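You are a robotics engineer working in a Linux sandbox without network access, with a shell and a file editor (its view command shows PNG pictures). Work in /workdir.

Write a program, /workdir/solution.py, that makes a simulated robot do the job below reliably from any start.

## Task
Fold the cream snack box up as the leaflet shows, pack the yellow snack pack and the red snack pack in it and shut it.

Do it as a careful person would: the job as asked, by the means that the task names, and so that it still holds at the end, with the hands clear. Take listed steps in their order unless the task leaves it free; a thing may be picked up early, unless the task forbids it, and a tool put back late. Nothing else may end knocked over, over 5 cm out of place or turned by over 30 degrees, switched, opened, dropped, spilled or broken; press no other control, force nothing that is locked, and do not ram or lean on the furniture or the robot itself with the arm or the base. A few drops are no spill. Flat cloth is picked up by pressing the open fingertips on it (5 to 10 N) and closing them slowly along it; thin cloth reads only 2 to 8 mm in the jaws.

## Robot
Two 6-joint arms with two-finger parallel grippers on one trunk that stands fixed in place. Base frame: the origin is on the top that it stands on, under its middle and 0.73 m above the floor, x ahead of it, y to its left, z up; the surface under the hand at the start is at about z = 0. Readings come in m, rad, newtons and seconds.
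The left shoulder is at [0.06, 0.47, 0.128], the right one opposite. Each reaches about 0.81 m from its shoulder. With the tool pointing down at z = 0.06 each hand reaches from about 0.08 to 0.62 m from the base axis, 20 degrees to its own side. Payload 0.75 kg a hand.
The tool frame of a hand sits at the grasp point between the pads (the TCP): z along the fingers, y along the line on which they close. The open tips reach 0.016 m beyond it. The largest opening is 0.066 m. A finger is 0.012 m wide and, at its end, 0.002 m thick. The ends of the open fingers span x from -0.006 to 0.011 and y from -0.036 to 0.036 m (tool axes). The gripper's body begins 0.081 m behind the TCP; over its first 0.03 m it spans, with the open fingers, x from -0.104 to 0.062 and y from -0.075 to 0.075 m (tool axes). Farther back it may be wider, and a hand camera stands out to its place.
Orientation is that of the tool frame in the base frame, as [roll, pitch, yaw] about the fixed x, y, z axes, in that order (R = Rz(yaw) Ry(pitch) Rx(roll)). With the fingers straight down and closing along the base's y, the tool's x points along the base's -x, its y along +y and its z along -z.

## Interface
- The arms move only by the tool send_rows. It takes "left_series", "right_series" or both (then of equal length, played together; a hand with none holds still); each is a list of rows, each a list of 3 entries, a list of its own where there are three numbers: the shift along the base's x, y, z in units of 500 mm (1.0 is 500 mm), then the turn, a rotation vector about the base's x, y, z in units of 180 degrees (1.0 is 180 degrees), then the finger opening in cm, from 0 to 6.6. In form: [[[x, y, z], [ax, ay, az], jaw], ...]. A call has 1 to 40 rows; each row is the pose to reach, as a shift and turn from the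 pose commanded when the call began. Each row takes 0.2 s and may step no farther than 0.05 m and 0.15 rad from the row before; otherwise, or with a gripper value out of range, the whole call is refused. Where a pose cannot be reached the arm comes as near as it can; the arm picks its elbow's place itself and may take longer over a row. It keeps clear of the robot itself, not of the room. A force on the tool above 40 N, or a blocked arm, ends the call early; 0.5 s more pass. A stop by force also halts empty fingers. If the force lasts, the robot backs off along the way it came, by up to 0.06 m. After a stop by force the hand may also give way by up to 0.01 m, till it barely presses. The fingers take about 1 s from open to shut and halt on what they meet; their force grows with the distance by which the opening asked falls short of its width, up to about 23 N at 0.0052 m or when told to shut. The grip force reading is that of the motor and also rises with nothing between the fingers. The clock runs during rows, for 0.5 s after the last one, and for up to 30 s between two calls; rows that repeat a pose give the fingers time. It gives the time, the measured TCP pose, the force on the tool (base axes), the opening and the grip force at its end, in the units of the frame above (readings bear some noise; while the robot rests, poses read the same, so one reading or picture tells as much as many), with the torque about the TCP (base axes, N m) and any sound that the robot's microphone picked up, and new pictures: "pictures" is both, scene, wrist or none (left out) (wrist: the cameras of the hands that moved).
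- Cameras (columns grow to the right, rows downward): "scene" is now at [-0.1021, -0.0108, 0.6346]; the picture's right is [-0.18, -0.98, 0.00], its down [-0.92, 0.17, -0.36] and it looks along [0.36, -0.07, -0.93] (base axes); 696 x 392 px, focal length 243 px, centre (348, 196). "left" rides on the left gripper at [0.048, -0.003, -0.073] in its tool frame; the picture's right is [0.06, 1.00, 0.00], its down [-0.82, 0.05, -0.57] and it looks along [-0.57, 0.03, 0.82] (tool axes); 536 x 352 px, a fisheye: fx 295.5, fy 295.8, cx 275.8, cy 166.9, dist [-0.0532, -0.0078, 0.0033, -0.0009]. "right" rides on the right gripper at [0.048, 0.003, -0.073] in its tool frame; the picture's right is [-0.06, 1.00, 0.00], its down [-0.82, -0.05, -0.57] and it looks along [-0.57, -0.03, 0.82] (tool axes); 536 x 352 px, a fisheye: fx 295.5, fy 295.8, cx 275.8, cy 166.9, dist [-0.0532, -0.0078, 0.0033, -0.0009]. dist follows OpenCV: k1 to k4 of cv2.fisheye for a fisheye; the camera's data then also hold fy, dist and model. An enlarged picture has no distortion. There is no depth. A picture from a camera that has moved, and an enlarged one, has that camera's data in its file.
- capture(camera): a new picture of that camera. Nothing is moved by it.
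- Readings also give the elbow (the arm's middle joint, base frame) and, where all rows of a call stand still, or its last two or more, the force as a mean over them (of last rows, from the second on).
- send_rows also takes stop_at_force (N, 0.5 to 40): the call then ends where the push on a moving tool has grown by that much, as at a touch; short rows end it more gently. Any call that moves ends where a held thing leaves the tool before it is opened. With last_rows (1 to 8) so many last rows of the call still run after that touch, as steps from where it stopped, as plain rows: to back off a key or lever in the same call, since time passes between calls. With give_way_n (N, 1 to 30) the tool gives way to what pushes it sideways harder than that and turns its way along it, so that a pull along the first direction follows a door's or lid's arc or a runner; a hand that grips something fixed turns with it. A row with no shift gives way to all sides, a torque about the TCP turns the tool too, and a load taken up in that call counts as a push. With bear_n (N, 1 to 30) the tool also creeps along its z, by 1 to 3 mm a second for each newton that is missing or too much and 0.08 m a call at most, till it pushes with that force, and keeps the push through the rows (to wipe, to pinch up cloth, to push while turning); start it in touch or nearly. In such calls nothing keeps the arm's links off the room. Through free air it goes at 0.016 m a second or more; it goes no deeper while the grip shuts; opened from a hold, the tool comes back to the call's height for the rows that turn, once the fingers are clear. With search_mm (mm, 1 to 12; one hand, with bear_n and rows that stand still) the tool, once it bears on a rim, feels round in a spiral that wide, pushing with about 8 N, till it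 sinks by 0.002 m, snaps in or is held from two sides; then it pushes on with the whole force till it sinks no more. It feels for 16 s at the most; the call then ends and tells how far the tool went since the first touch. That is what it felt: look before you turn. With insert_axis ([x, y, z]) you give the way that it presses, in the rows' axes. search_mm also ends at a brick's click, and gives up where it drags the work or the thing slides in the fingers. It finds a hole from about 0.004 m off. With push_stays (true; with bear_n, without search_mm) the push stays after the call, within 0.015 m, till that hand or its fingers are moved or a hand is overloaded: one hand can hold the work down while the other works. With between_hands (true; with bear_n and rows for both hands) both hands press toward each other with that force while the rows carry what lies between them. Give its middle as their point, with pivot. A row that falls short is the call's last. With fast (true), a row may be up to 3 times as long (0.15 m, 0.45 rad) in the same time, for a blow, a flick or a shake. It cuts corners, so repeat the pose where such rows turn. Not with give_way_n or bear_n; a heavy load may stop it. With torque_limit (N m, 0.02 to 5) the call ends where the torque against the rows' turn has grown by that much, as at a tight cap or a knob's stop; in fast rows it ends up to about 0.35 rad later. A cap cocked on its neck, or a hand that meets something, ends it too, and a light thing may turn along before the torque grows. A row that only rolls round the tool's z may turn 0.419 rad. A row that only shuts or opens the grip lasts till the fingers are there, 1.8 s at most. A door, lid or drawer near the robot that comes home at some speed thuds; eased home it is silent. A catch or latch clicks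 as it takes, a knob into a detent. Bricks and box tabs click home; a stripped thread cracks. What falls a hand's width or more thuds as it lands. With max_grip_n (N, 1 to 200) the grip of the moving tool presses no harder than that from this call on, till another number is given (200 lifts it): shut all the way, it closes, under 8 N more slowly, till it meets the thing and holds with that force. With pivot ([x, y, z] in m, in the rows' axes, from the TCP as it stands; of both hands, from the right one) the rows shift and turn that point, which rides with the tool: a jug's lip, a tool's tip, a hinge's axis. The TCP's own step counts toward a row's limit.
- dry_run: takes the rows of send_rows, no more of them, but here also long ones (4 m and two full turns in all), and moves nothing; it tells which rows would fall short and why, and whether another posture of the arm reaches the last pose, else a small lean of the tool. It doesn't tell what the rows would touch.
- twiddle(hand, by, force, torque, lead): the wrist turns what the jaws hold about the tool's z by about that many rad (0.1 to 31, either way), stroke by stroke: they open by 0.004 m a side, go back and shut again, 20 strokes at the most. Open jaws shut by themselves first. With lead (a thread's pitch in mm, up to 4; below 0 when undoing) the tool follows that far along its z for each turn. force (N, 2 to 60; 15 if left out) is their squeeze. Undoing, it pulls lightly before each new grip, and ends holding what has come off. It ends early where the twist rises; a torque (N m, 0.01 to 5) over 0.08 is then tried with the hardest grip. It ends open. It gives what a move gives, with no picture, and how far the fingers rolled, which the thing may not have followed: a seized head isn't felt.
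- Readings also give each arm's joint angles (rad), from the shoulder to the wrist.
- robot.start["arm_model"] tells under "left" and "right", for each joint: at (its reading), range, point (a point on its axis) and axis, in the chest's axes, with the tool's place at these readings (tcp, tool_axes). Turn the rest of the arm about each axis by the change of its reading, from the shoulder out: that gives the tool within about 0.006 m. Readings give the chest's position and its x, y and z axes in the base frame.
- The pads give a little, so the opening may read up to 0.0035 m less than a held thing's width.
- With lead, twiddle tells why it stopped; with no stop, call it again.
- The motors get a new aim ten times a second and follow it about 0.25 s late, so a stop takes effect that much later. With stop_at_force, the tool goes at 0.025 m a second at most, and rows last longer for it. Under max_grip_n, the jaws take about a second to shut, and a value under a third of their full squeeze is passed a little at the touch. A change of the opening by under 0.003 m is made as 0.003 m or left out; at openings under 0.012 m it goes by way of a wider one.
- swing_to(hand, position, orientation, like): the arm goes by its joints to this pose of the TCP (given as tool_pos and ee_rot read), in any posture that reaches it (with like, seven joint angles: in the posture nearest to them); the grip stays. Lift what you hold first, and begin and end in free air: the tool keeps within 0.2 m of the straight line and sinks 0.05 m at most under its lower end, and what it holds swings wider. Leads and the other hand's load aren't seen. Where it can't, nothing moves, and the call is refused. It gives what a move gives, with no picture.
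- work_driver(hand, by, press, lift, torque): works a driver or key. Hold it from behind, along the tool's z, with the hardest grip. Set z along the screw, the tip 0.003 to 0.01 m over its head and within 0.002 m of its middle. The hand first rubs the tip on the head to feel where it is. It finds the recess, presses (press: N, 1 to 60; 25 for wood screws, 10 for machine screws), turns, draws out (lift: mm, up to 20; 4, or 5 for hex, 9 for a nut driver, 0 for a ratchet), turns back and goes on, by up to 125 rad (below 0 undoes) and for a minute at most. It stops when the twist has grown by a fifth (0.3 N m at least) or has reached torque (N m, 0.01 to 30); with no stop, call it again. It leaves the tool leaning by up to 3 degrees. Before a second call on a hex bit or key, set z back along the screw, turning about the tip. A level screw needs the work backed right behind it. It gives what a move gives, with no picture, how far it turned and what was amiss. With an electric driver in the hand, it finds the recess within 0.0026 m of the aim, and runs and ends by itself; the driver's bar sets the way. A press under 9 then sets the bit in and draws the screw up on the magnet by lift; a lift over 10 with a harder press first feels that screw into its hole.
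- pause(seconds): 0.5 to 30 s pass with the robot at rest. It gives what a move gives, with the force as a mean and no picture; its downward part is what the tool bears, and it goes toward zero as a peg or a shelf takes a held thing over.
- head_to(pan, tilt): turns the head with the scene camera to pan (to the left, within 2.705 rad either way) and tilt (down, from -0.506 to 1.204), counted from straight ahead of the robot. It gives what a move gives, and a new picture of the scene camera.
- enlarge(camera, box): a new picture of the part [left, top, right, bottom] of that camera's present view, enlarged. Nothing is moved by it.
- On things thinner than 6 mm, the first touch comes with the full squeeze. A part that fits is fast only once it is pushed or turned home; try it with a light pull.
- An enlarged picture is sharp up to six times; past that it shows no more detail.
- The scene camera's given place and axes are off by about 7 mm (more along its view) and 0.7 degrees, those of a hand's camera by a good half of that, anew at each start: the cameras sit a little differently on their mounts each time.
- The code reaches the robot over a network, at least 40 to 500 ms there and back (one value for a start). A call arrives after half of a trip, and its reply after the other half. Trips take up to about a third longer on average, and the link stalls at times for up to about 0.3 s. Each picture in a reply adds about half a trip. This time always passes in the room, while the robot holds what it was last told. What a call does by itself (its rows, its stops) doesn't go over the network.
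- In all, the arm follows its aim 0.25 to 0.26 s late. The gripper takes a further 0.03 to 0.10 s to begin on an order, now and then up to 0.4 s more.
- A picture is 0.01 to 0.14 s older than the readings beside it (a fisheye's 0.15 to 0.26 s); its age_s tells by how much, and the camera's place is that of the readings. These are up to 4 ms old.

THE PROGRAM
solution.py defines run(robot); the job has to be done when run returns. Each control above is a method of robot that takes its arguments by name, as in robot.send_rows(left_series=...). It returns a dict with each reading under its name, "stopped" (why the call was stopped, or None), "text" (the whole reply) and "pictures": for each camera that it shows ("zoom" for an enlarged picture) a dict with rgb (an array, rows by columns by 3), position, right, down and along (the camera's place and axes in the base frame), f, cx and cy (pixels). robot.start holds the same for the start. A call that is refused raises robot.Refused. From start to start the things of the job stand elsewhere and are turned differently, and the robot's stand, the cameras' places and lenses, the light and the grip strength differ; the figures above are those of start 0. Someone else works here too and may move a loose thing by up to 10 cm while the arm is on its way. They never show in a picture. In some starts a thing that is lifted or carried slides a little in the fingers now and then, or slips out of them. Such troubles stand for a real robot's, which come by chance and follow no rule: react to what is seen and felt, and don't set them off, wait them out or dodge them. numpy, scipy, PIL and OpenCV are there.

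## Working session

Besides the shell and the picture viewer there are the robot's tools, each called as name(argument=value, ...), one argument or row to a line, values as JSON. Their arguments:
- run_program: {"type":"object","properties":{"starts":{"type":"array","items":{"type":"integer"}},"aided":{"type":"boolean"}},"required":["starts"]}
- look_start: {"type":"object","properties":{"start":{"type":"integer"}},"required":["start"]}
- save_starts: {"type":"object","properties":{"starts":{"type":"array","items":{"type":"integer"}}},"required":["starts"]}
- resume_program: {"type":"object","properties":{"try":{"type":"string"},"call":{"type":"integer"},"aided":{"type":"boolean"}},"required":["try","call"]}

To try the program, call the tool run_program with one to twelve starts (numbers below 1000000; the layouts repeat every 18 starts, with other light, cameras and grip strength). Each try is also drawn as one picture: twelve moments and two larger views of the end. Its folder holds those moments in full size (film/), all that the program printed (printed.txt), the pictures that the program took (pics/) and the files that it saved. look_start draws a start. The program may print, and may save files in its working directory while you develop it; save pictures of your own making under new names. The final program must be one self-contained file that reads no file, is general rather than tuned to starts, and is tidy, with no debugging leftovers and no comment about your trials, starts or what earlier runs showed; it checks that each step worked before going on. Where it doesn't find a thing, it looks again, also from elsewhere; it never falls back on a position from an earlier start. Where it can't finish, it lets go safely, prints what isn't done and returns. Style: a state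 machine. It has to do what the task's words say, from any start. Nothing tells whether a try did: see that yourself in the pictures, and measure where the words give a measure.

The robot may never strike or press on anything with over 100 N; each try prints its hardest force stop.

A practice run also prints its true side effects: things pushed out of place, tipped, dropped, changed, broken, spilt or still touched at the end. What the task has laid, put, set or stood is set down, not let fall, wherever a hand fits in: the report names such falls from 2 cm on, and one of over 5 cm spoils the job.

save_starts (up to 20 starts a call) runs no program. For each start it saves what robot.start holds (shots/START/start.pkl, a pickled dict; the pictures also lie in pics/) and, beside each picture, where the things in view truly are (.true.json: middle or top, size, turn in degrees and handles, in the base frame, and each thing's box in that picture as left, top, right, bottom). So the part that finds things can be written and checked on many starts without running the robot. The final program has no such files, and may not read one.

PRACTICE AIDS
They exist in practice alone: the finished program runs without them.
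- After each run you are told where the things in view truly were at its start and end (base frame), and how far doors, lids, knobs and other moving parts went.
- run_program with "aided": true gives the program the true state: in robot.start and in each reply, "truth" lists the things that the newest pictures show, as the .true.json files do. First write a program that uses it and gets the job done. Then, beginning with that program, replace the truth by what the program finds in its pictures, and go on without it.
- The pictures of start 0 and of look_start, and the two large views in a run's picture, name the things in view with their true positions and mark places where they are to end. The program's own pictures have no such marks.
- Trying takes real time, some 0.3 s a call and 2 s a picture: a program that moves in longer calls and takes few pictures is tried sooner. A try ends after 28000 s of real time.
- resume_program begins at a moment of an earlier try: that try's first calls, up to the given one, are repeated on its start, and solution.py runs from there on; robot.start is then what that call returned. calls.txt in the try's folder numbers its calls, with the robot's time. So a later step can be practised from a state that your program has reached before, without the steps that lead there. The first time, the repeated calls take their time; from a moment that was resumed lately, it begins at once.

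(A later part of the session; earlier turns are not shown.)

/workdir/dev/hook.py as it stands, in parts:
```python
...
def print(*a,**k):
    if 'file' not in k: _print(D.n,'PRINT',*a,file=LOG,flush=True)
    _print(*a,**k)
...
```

```bash
cd /workdir && cmp solution.py old/solution_098.py && echo same; ls runs | tail -8; ls runs/098_start206; tail -20 runs/098_start206/printed.txt
```

```text
same
096_start112
097_start112
098_start203
098_start206
098_start214
098_start216
098_start228
098_start233
calls.txt
film
film.png
pics
printed.txt
solution.py
While rolling the front wall in: a pose was out of reach
The box is folded, packed and shut.
```

View /workdir/runs/098_start206/film.png

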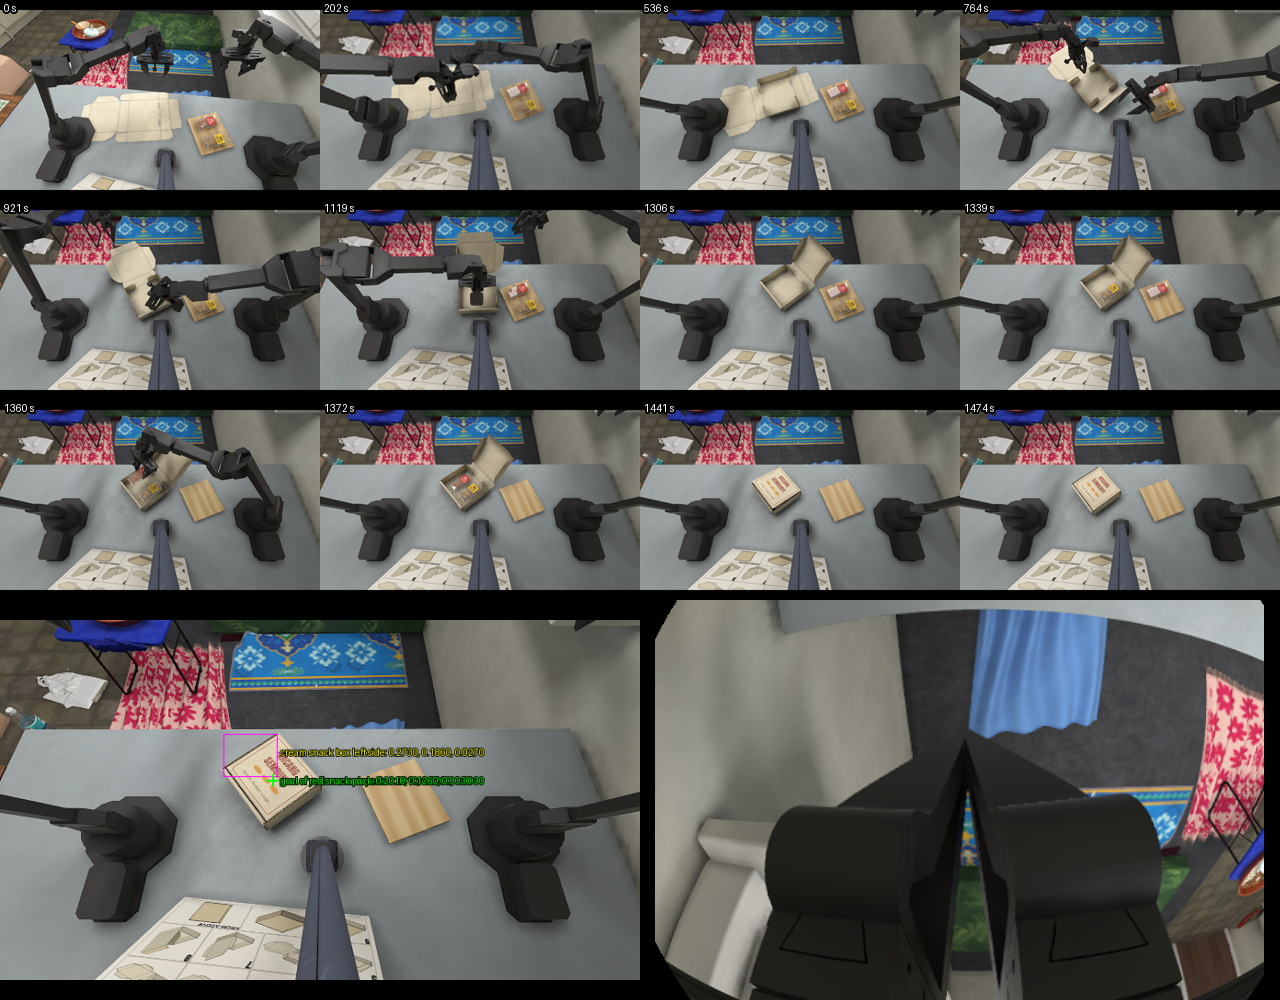

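run_program(
  starts=[200,201,204,205,207,208],
)

```text
start 200: the program ran to its end; ended at 1920 s after 828 calls; force stops 0; side effects: none; picture: runs/099_start200/film.png
truly, at the start (base frame, m): cream snack box middle [0.085, -0.192, 0.002], turned 161.0 degrees; yellow snack pack middle [0.235, 0.097, 0.02], turned 79.0 degrees; cream snack box inside top [0.084, -0.194, 0.003], turned 161.0 degrees; red snack pack middle [0.25, 0.19, 0.02], turned 83.0 degrees; small board middle [0.243, 0.143, 0.005], turned 81.0 degrees; cream snack box left front ear middle [0.234, -0.125, 0.002], turned to -0.0 degrees (shut 90.0, open 0.0); box leaflet middle [0.442, -0.215, 0.133], turned -98.0 degrees; cream snack box inner wall middle [0.14, -0.032, 0.002], turned to -0.0 degrees (shut 90.0, open 0.0); cream snack box wall top middle [0.131, -0.059, 0.002], turned to -0.0 degrees (shut 90.0, open 0.0); cream snack box front wall middle [0.121, -0.086, 0.002], turned to -0.0 degrees (shut 90.0, open 0.0); cream snack box left side middle [0.198, -0.231, 0.002], turned to 0.0 degrees (shut 90.0, open 0.0); cream snack box left back ear middle [0.161, -0.337, 0.002], turned to 0.0 degrees (shut 90.0, open 0.0); cream snack box left lid wing middle [0.115, -0.438, 0.002], turned to 0.0 degrees (shut 90.0, open 0.0); cream snack box back wall middle [0.048, -0.298, 0.002], turned to -0.0 degrees (shut 90.0, open 0.0); cream snack box right front ear middle [0.008, -0.047, 0.002], turned to -0.0 degrees (shut 90.0, open 0.0); cream snack box lid middle [0.013, -0.399, 0.002], turned to 0.0 degrees (shut 90.0, open 0.0)
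truly, at the end (base frame, m): cream snack box middle [0.235, -0.1, 0.002], turned 120.0 degrees; yellow snack pack middle [0.249, -0.137, 0.014], turned -57.0 degrees; cream snack box inside top [0.234, -0.101, 0.003], turned 120.0 degrees; red snack pack middle [0.211, -0.077, 0.014], turned 123.0 degrees; box leaflet middle [0.445, -0.216, 0.133], turned -98.0 degrees; cream snack box left side middle [0.283, -0.181, 0.027], turned to 89.6 degrees (shut 90.0, open 0.0); cream snack box left lid wing middle [0.277, -0.178, 0.032], turned to 92.7 degrees (shut 90.0, open 0.0); cream snack box left back ear middle [0.197, -0.199, 0.027], turned to 89.4 degrees (shut 90.0, open 0.0)
truly, parts that move: cream snack box left front ear turns from 90 (shut) to 0 (open) degrees: -0 at the start, -27.9 to 155.3 on the way, 89.6 at the end; cream snack box inner wall turns from 90 (shut) to 0 (open) degrees: -0 at the start, -0 to 110.9 on the way, 92.1 at the end; cream snack box wall top turns from 90 (shut) to 0 (open) degrees: -0 at the start, -0 to 97.6 on the way, 87.1 at the end; cream snack box front wall turns from 90 (shut) to 0 (open) degrees: -0 at the start, -0.1 to 90.7 on the way, 89.4 at the end; cream snack box left side turns from 90 (shut) to 0 (open) degrees: 0 at the start, 0 to 146.7 on the way, 89.6 at the end; cream snack box left back ear turns from 90 (shut) to 0 (open) degrees: 0 at the start, -27.9 to 145.6 on the way, 89.4 at the end; cream snack box left lid wing turns from 90 (shut) to 0 (open) degrees: 0 at the start, 0 to 159.4 on the way, 92.7 at the end; cream snack box back wall turns from 90 (shut) to 0 (open) degrees: -0 at the start, -2 to 90.5 on the way, 87.6 at the end
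While raising the back wall: a pose was out of reach
The box is folded, packed and shut.

start 201: the program ran to its end; ended at 1603 s after 708 calls; force stops 0; side effects: none; picture: runs/099_start201/film.png
truly, at the start (base frame, m): cream snack box middle [0.098, -0.185, 0.002], turned 149.0 degrees; yellow snack pack middle [0.164, 0.213, 0.02], turned 171.0 degrees; cream snack box inside top [0.097, -0.186, 0.003], turned 149.0 degrees; red snack pack middle [0.071, 0.224, 0.02], turned 175.0 degrees; box leaflet middle [0.45, -0.164, 0.133], turned -79.0 degrees; cream snack box left front ear middle [0.258, -0.15, 0.002], turned to -0.0 degrees (shut 90.0, open 0.0); cream snack box inner wall middle [0.185, -0.039, 0.002], turned to -0.0 degrees (shut 90.0, open 0.0); cream snack box wall top middle [0.17, -0.064, 0.002], turned to -0.0 degrees (shut 90.0, open 0.0); cream snack box front wall middle [0.155, -0.088, 0.002], turned to -0.0 degrees (shut 90.0, open 0.0); cream snack box left side middle [0.2, -0.246, 0.002], turned to 0.0 degrees (shut 90.0, open 0.0); small board middle [0.118, 0.218, 0.005], turned 173.0 degrees; cream snack box right front ear middle [0.053, -0.027, 0.002], turned to -0.0 degrees (shut 90.0, open 0.0); cream snack box left back ear middle [0.143, -0.342, 0.002], turned to 0.0 degrees (shut 90.0, open 0.0); cream snack box back wall middle [0.04, -0.281, 0.002], turned to -0.0 degrees (shut 90.0, open 0.0); cream snack box right side middle [-0.005, -0.123, 0.002], turned to 0.0 degrees (shut 90.0, open 0.0); cream snack box left lid wing middle [0.077, -0.432, 0.002], turned to 0.0 degrees (shut 90.0, open 0.0)
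truly, at the end (base frame, m): cream snack box middle [0.202, -0.051, 0.002], turned 135.0 degrees; yellow snack pack middle [0.227, -0.085, 0.014], turned 136.0 degrees; cream snack box inside top [0.201, -0.052, 0.003], turned 135.0 degrees; red snack pack middle [0.17, -0.036, 0.014], turned 136.0 degrees; box leaflet middle [0.451, -0.164, 0.133], turned -79.0 degrees
truly, parts that move: cream snack box left front ear turns from 90 (shut) to 0 (open) degrees: -0 at the start, -47.1 to 166.9 on the way, 89.6 at the end; cream snack box inner wall turns from 90 (shut) to 0 (open) degrees: -0 at the start, -0 to 112.1 on the way, 91.1 at the end; cream snack box wall top turns from 90 (shut) to 0 (open) degrees: -0 at the start, -0 to 97.5 on the way, 88.1 at the end; cream snack box front wall turns from 90 (shut) to 0 (open) degrees: -0 at the start, -0.1 to 90.7 on the way, 89.4 at the end; cream snack box left side turns from 90 (shut) to 0 (open) degrees: 0 at the start, 0 to 151.3 on the way, 90.1 at the end; cream snack box right front ear turns from 90 (shut) to 0 (open) degrees: -0 at the start, -39 to 147.7 on the way, 89.6 at the end; cream snack box left back ear turns from 90 (shut) to 0 (open) degrees: 0 at the start, -47 to 147.5 on the way, 89.4 at the end; cream snack box back wall turns from 90 (shut) to 0 (open) degrees: -0 at the start, -2 to 90.5 on the way, 87.7 at the end
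The box is folded, packed and shut.

start 204: the program ran to its end; ended at 1507 s after 690 calls; force stops 0; side effects: none; picture: runs/099_start204/film.png
truly, at the start (base frame, m): cream snack box middle [0.135, -0.14, 0.002], turned -180.0 degrees; yellow snack pack middle [0.164, 0.227, 0.02], turned -94.0 degrees; cream snack box inside top [0.135, -0.142, 0.003], turned -180.0 degrees; red snack pack middle [0.16, 0.133, 0.02], turned -90.0 degrees; box leaflet middle [0.461, -0.215, 0.133], turned -86.0 degrees; cream snack box left front ear middle [0.254, -0.027, 0.002], turned to -0.0 degrees (shut 90.0, open 0.0); cream snack box left side middle [0.255, -0.139, 0.002], turned to 0.0 degrees (shut 90.0, open 0.0); cream snack box left back ear middle [0.255, -0.251, 0.002], turned to 0.0 degrees (shut 90.0, open 0.0); small board middle [0.162, 0.18, 0.005], turned -92.0 degrees; cream snack box inner wall middle [0.134, 0.03, 0.002], turned to -0.0 degrees (shut 90.0, open 0.0); cream snack box wall top middle [0.135, 0.001, 0.002], turned to -0.0 degrees (shut 90.0, open 0.0); cream snack box front wall middle [0.135, -0.028, 0.002], turned to -0.0 degrees (shut 90.0, open 0.0); cream snack box back wall middle [0.135, -0.252, 0.002], turned to -0.0 degrees (shut 90.0, open 0.0); cream snack box left lid wing middle [0.245, -0.362, 0.002], turned to 0.0 degrees (shut 90.0, open 0.0); cream snack box lid middle [0.136, -0.359, 0.002], turned to 0.0 degrees (shut 90.0, open 0.0); cream snack box right side middle [0.015, -0.14, 0.002], turned to 0.0 degrees (shut 90.0, open 0.0)
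truly, at the end (base frame, m): cream snack box middle [0.152, -0.146, 0.002], turned -36.0 degrees; yellow snack pack middle [0.129, -0.117, 0.014], turned -37.0 degrees; cream snack box inside top [0.153, -0.145, 0.003], turned -36.0 degrees; red snack pack middle [0.186, -0.157, 0.014], turned -37.0 degrees; box leaflet middle [0.461, -0.215, 0.133], turned -86.0 degrees; cream snack box right side middle [0.228, -0.201, 0.027], turned to 89.9 degrees (shut 90.0, open 0.0); cream snack box right lid wing middle [0.226, -0.195, 0.032], turned to 93.0 degrees (shut 90.0, open 0.0); cream snack box right front ear middle [0.156, -0.252, 0.027], turned to 89.6 degrees (shut 90.0, open 0.0)
truly, parts that move: cream snack box left front ear turns from 90 (shut) to 0 (open) degrees: -0 at the start, -31.6 to 159.6 on the way, 89.6 at the end; cream snack box left side turns from 90 (shut) to 0 (open) degrees: 0 at the start, 0 to 147.7 on the way, 91.3 at the end; cream snack box left back ear turns from 90 (shut) to 0 (open) degrees: 0 at the start, -31.6 to 147.1 on the way, 89.5 at the end; cream snack box inner wall turns from 90 (shut) to 0 (open) degrees: -0 at the start, -0.2 to 110.4 on the way, 84.4 at the end; cream snack box wall top turns from 90 (shut) to 0 (open) degrees: -0 at the start, -0.3 to 97.7 on the way, 94.8 at the end; cream snack box front wall turns from 90 (shut) to 0 (open) degrees: -0 at the start, -0.1 to 90.7 on the way, 89.5 at the end; cream snack box back wall turns from 90 (shut) to 0 (open) degrees: -0 at the start, -2 to 90.5 on the way, 87.6 at the end; cream snack box left lid wing turns from 90 (shut) to 0 (open) degrees: 0 at the start, 0 to 158.8 on the way, 92 at the end
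The box is folded, packed and shut.

start 205: the program ran to its end; ended at 1544 s after 728 calls; force stops 0; side effects: none; picture: runs/099_start205/film.png
truly, at the start (base frame, m): cream snack box middle [0.131, -0.195, 0.002], turned -175.0 degrees; yellow snack pack middle [0.212, 0.219, 0.02], turned 175.0 degrees; cream snack box inside top [0.131, -0.197, 0.003], turned -175.0 degrees; red snack pack middle [0.118, 0.223, 0.02], turned 179.0 degrees; box leaflet middle [0.456, -0.144, 0.133], turned -87.0 degrees; cream snack box left front ear middle [0.24, -0.072, 0.002], turned to -0.0 degrees (shut 90.0, open 0.0); cream snack box left side middle [0.25, -0.184, 0.002], turned to 0.0 degrees (shut 90.0, open 0.0); small board middle [0.165, 0.221, 0.005], turned 177.0 degrees; cream snack box left back ear middle [0.261, -0.295, 0.002], turned to 0.0 degrees (shut 90.0, open 0.0); cream snack box inner wall middle [0.116, -0.026, 0.002], turned to -0.0 degrees (shut 90.0, open 0.0); cream snack box wall top middle [0.118, -0.055, 0.002], turned to -0.0 degrees (shut 90.0, open 0.0); cream snack box back wall middle [0.142, -0.307, 0.002], turned to -0.0 degrees (shut 90.0, open 0.0); cream snack box front wall middle [0.121, -0.083, 0.002], turned to -0.0 degrees (shut 90.0, open 0.0); cream snack box left lid wing middle [0.261, -0.407, 0.002], turned to 0.0 degrees (shut 90.0, open 0.0); cream snack box lid middle [0.152, -0.413, 0.002], turned to 0.0 degrees (shut 90.0, open 0.0); cream snack box right side middle [0.012, -0.206, 0.002], turned to 0.0 degrees (shut 90.0, open 0.0)
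truly, at the end (base frame, m): cream snack box middle [0.117, -0.202, 0.002], turned -34.0 degrees; yellow snack pack middle [0.096, -0.172, 0.014], turned -36.0 degrees; red snack pack middle [0.155, -0.215, 0.014], turned -36.0 degrees; box leaflet middle [0.456, -0.144, 0.133], turned -87.0 degrees; cream snack box right side middle [0.194, -0.255, 0.027], turned to 89.8 degrees (shut 90.0, open 0.0); cream snack box right lid wing middle [0.192, -0.249, 0.033], turned to 91.8 degrees (shut 90.0, open 0.0); cream snack box right front ear middle [0.123, -0.307, 0.027], turned to 89.6 degrees (shut 90.0, open 0.0); cream snack box right back ear middle [0.218, -0.17, 0.027], turned to 89.5 degrees (shut 90.0, open 0.0)
truly, parts that move: cream snack box left front ear turns from 90 (shut) to 0 (open) degrees: -0 at the start, -44.6 to 164.6 on the way, 89.6 at the end; cream snack box left side turns from 90 (shut) to 0 (open) degrees: 0 at the start, 0 to 150.7 on the way, 91.1 at the end; cream snack box left back ear turns from 90 (shut) to 0 (open) degrees: 0 at the start, -44.6 to 157 on the way, 89.5 at the end; cream snack box inner wall turns from 90 (shut) to 0 (open) degrees: -0 at the start, -0 to 112.6 on the way, 84.4 at the end; cream snack box wall top turns from 90 (shut) to 0 (open) degrees: -0 at the start, -0 to 97.7 on the way, 94.8 at the end; cream snack box back wall turns from 90 (shut) to 0 (open) degrees: -0 at the start, -2 to 90.5 on the way, 87.5 at the end; cream snack box front wall turns from 90 (shut) to 0 (open) degrees: -0 at the start, -0.1 to 90.7 on the way, 89.5 at the end; cream snack box left lid wing turns from 90 (shut) to 0 (open) degrees: 0 at the start, 0 to 157.7 on the way, 91.9 at the end
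While raising the back wall: a pose was out of reach
The box is folded, packed and shut.

start 207: the program ran to its end; ended at 1756 s after 765 calls; force stops 0; side effects: none; picture: runs/099_start207/film.png
truly, at the start (base frame, m): cream snack box middle [0.115, -0.201, 0.002], turned -167.0 degrees; yellow snack pack middle [0.161, 0.184, 0.02], turned -17.0 degrees; cream snack box inside top [0.115, -0.203, 0.003], turned -167.0 degrees; red snack pack middle [0.252, 0.159, 0.02], turned -13.0 degrees; cream snack box left front ear middle [0.206, -0.065, 0.002], turned to -0.0 degrees (shut 90.0, open 0.0); box leaflet middle [0.445, -0.189, 0.133], turned -93.0 degrees; cream snack box left back ear middle [0.256, -0.283, 0.002], turned to 0.0 degrees (shut 90.0, open 0.0); cream snack box left lid wing middle [0.272, -0.393, 0.002], turned to 0.0 degrees (shut 90.0, open 0.0); cream snack box left side middle [0.231, -0.174, 0.002], turned to 0.0 degrees (shut 90.0, open 0.0); small board middle [0.206, 0.171, 0.005], turned -15.0 degrees; cream snack box inner wall middle [0.077, -0.036, 0.002], turned to -0.0 degrees (shut 90.0, open 0.0); cream snack box wall top middle [0.083, -0.064, 0.002], turned to -0.0 degrees (shut 90.0, open 0.0); cream snack box back wall middle [0.14, -0.311, 0.002], turned to -0.0 degrees (shut 90.0, open 0.0); cream snack box front wall middle [0.089, -0.092, 0.002], turned to -0.0 degrees (shut 90.0, open 0.0); cream snack box lid middle [0.164, -0.415, 0.002], turned to 0.0 degrees (shut 90.0, open 0.0); cream snack box lid flap middle [0.187, -0.515, 0.002], turned to 0.0 degrees (shut 90.0, open 0.0)
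truly, at the end (base frame, m): cream snack box middle [0.214, -0.062, 0.002], turned 133.0 degrees; yellow snack pack middle [0.238, -0.094, 0.014], turned -44.0 degrees; cream snack box inside top [0.212, -0.063, 0.003], turned 133.0 degrees; red snack pack middle [0.181, -0.045, 0.014], turned -46.0 degrees; box leaflet middle [0.445, -0.189, 0.133], turned -93.0 degrees
truly, parts that move: cream snack box left front ear turns from 90 (shut) to 0 (open) degrees: -0 at the start, -29.3 to 148.9 on the way, 89.6 at the end; cream snack box left back ear turns from 90 (shut) to 0 (open) degrees: 0 at the start, -29.2 to 148.5 on the way, 89.5 at the end; cream snack box left lid wing turns from 90 (shut) to 0 (open) degrees: 0 at the start, 0 to 158.5 on the way, 91.1 at the end; cream snack box left side turns from 90 (shut) to 0 (open) degrees: 0 at the start, 0 to 147.3 on the way, 89.6 at the end; cream snack box inner wall turns from 90 (shut) to 0 (open) degrees: -0 at the start, -0 to 110.7 on the way, 89.9 at the end; cream snack box wall top turns from 90 (shut) to 0 (open) degrees: -0 at the start, -0 to 97.6 on the way, 89.3 at the end; cream snack box back wall turns from 90 (shut) to 0 (open) degrees: -0 at the start, -2 to 90.5 on the way, 87.6 at the end; cream snack box front wall turns from 90 (shut) to 0 (open) degrees: -0 at the start, -0.1 to 90.5 on the way, 89.4 at the end
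The box is folded, packed and shut.

start 208: the program ran to its end; ended at 1619 s after 742 calls; force stops 1, the hardest at 40 N; side effects: none; picture: runs/099_start208/film.png
truly, at the start (base frame, m): cream snack box middle [0.06, -0.191, 0.002], turned -177.0 degrees; yellow snack pack middle [0.051, 0.173, 0.02], turned 24.0 degrees; cream snack box inside top [0.06, -0.193, 0.003], turned -177.0 degrees; red snack pack middle [0.136, 0.214, 0.02], turned 28.0 degrees; cream snack box left front ear middle [0.174, -0.073, 0.002], turned to -0.0 degrees (shut 90.0, open 0.0); box leaflet middle [0.454, -0.15, 0.133], turned -87.0 degrees; cream snack box left side middle [0.18, -0.185, 0.002], turned to 0.0 degrees (shut 90.0, open 0.0); cream snack box inner wall middle [0.052, -0.022, 0.002], turned to -0.0 degrees (shut 90.0, open 0.0); cream snack box wall top middle [0.053, -0.05, 0.002], turned to -0.0 degrees (shut 90.0, open 0.0); cream snack box front wall middle [0.054, -0.079, 0.002], turned to -0.0 degrees (shut 90.0, open 0.0); cream snack box left lid wing middle [0.181, -0.408, 0.002], turned to 0.0 degrees (shut 90.0, open 0.0); cream snack box left back ear middle [0.185, -0.297, 0.002], turned to 0.0 degrees (shut 90.0, open 0.0); small board middle [0.093, 0.193, 0.005], turned 26.0 degrees; cream snack box lid middle [0.071, -0.41, 0.002], turned to 0.0 degrees (shut 90.0, open 0.0); cream snack box lid flap middle [0.077, -0.513, 0.002], turned to 0.0 degrees (shut 90.0, open 0.0); cream snack box back wall middle [0.066, -0.303, 0.002], turned to -0.0 degrees (shut 90.0, open 0.0)
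truly, at the end (base frame, m): cream snack box middle [0.224, -0.048, 0.002], turned 134.0 degrees; yellow snack pack middle [0.249, -0.078, 0.014], turned -42.0 degrees; cream snack box inside top [0.222, -0.049, 0.003], turned 134.0 degrees; red snack pack middle [0.193, -0.029, 0.014], turned -45.0 degrees; box leaflet middle [0.454, -0.15, 0.133], turned -87.0 degrees
truly, parts that move: cream snack box left front ear turns from 90 (shut) to 0 (open) degrees: -0 at the start, -37.7 to 153.2 on the way, 89.6 at the end; cream snack box left side turns from 90 (shut) to 0 (open) degrees: 0 at the start, 0 to 149 on the way, 89.8 at the end; cream snack box inner wall turns from 90 (shut) to 0 (open) degrees: -0 at the start, -0 to 110.8 on the way, 89.1 at the end; cream snack box wall top turns from 90 (shut) to 0 (open) degrees: -0 at the start, -0.3 to 97.5 on the way, 90.1 at the end; cream snack box front wall turns from 90 (shut) to 0 (open) degrees: -0 at the start, -0.1 to 90.5 on the way, 89.4 at the end; cream snack box left lid wing turns from 90 (shut) to 0 (open) degrees: 0 at the start, 0 to 159.9 on the way, 93.5 at the end; cream snack box left back ear turns from 90 (shut) to 0 (open) degrees: 0 at the start, -37.7 to 160.4 on the way, 89.4 at the end; cream snack box lid turns from 90 (shut) to 0 (open) degrees: 0 at the start, -1.1 to 93.9 on the way, 93.9 at the end
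While raising the sides: stopped in row 4 (left hand): the force on the tool passed its limit at 40 N (the readings are from after the stop); the commanded pose is now the measured one
The box is folded, packed and shut.
```

```bash
cd /workdir && ls runs/099_start200/film runs/099_start200/pics | tail -32; cat sheet.py
```

```text
803_scene.json
803_scene.png
804_zoom.json
804_zoom.png
805_scene.json
805_scene.png
806_zoom.json
806_zoom.png
810_scene.json
810_scene.png
820_scene.json
820_scene.png
821_zoom.json
821_zoom.png
826_scene.json
826_scene.png
827_zoom.json
827_zoom.png
851_scene.json
851_scene.png
852_zoom.json
852_zoom.png
854_scene.json
854_scene.png
858_scene.json
858_scene.png
859_zoom.json
859_zoom.png
861_scene.json
861_scene.png
862_zoom.json
862_zoom.png
import sys
from PIL import Image
out,cols=sys.argv[1],int(sys.argv[2])
sc=float(sys.argv[3])
ims=[Image.open(f).convert('RGB') for f in sys.argv[4:]]
ims=[i.resize((int(i.width*sc),int(i.height*sc)),Image.LANCZOS) for i in ims]
import os
if os.environ.get('ROT'): ims=[i.rotate(int(os.environ['ROT']),expand=True) for i in ims]
w=max(i.width for i in ims);h=max(i.height for i in ims)
W=Image.new('RGB',(w*cols,h*((len(ims)+cols-1)//cols)))
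for j,i in enumerate(ims): W.paste(i,((j%cols)*w,(j//cols)*h))
W.save(out)
```

View /workdir/runs/099_start200/film.png

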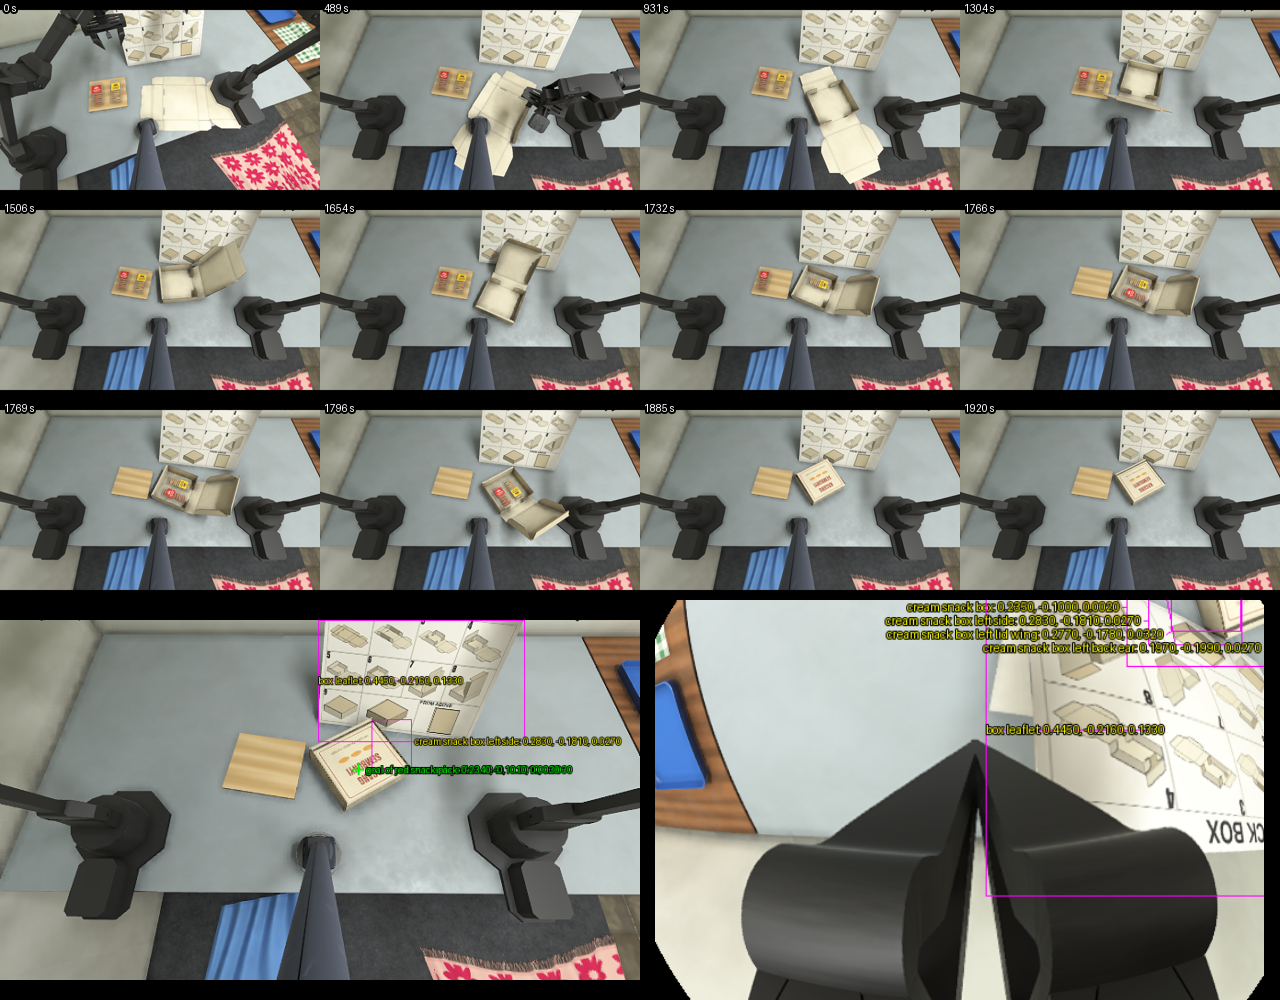

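```bash
cd /workdir && F=""; for r in 098_start233 098_start228 098_start216 098_start203 098_start206 098_start214 099_start200 099_start201 099_start204 099_start205 099_start207 099_start208; do f=$(ls runs/$r/pics/*_zoom.png | sort -t/ -k4 -V | tail -1); F="$F $f"; python -c "from PIL import Image;print('$f',Image.open('$f').size)"; cmp runs/$r/solution.py solution.py; done; python sheet.py pics/ends.png 4 0.6 $F; python -c "from PIL import Image;print(Image.open('pics/ends.png').size)"
```

```text
runs/098_start233/pics/718_zoom.png (696, 392)
runs/098_start228/pics/755_zoom.png (696, 392)
runs/098_start216/pics/791_zoom.png (696, 392)
runs/098_start203/pics/847_zoom.png (696, 392)
runs/098_start206/pics/680_zoom.png (696, 392)
runs/098_start214/pics/778_zoom.png (696, 392)
runs/099_start200/pics/862_zoom.png (696, 392)
runs/099_start201/pics/742_zoom.png (696, 392)
runs/099_start204/pics/726_zoom.png (696, 392)
runs/099_start205/pics/765_zoom.png (696, 392)
runs/099_start207/pics/799_zoom.png (696, 392)
runs/099_start208/pics/774_zoom.png (696, 392)
(1668, 705)
```

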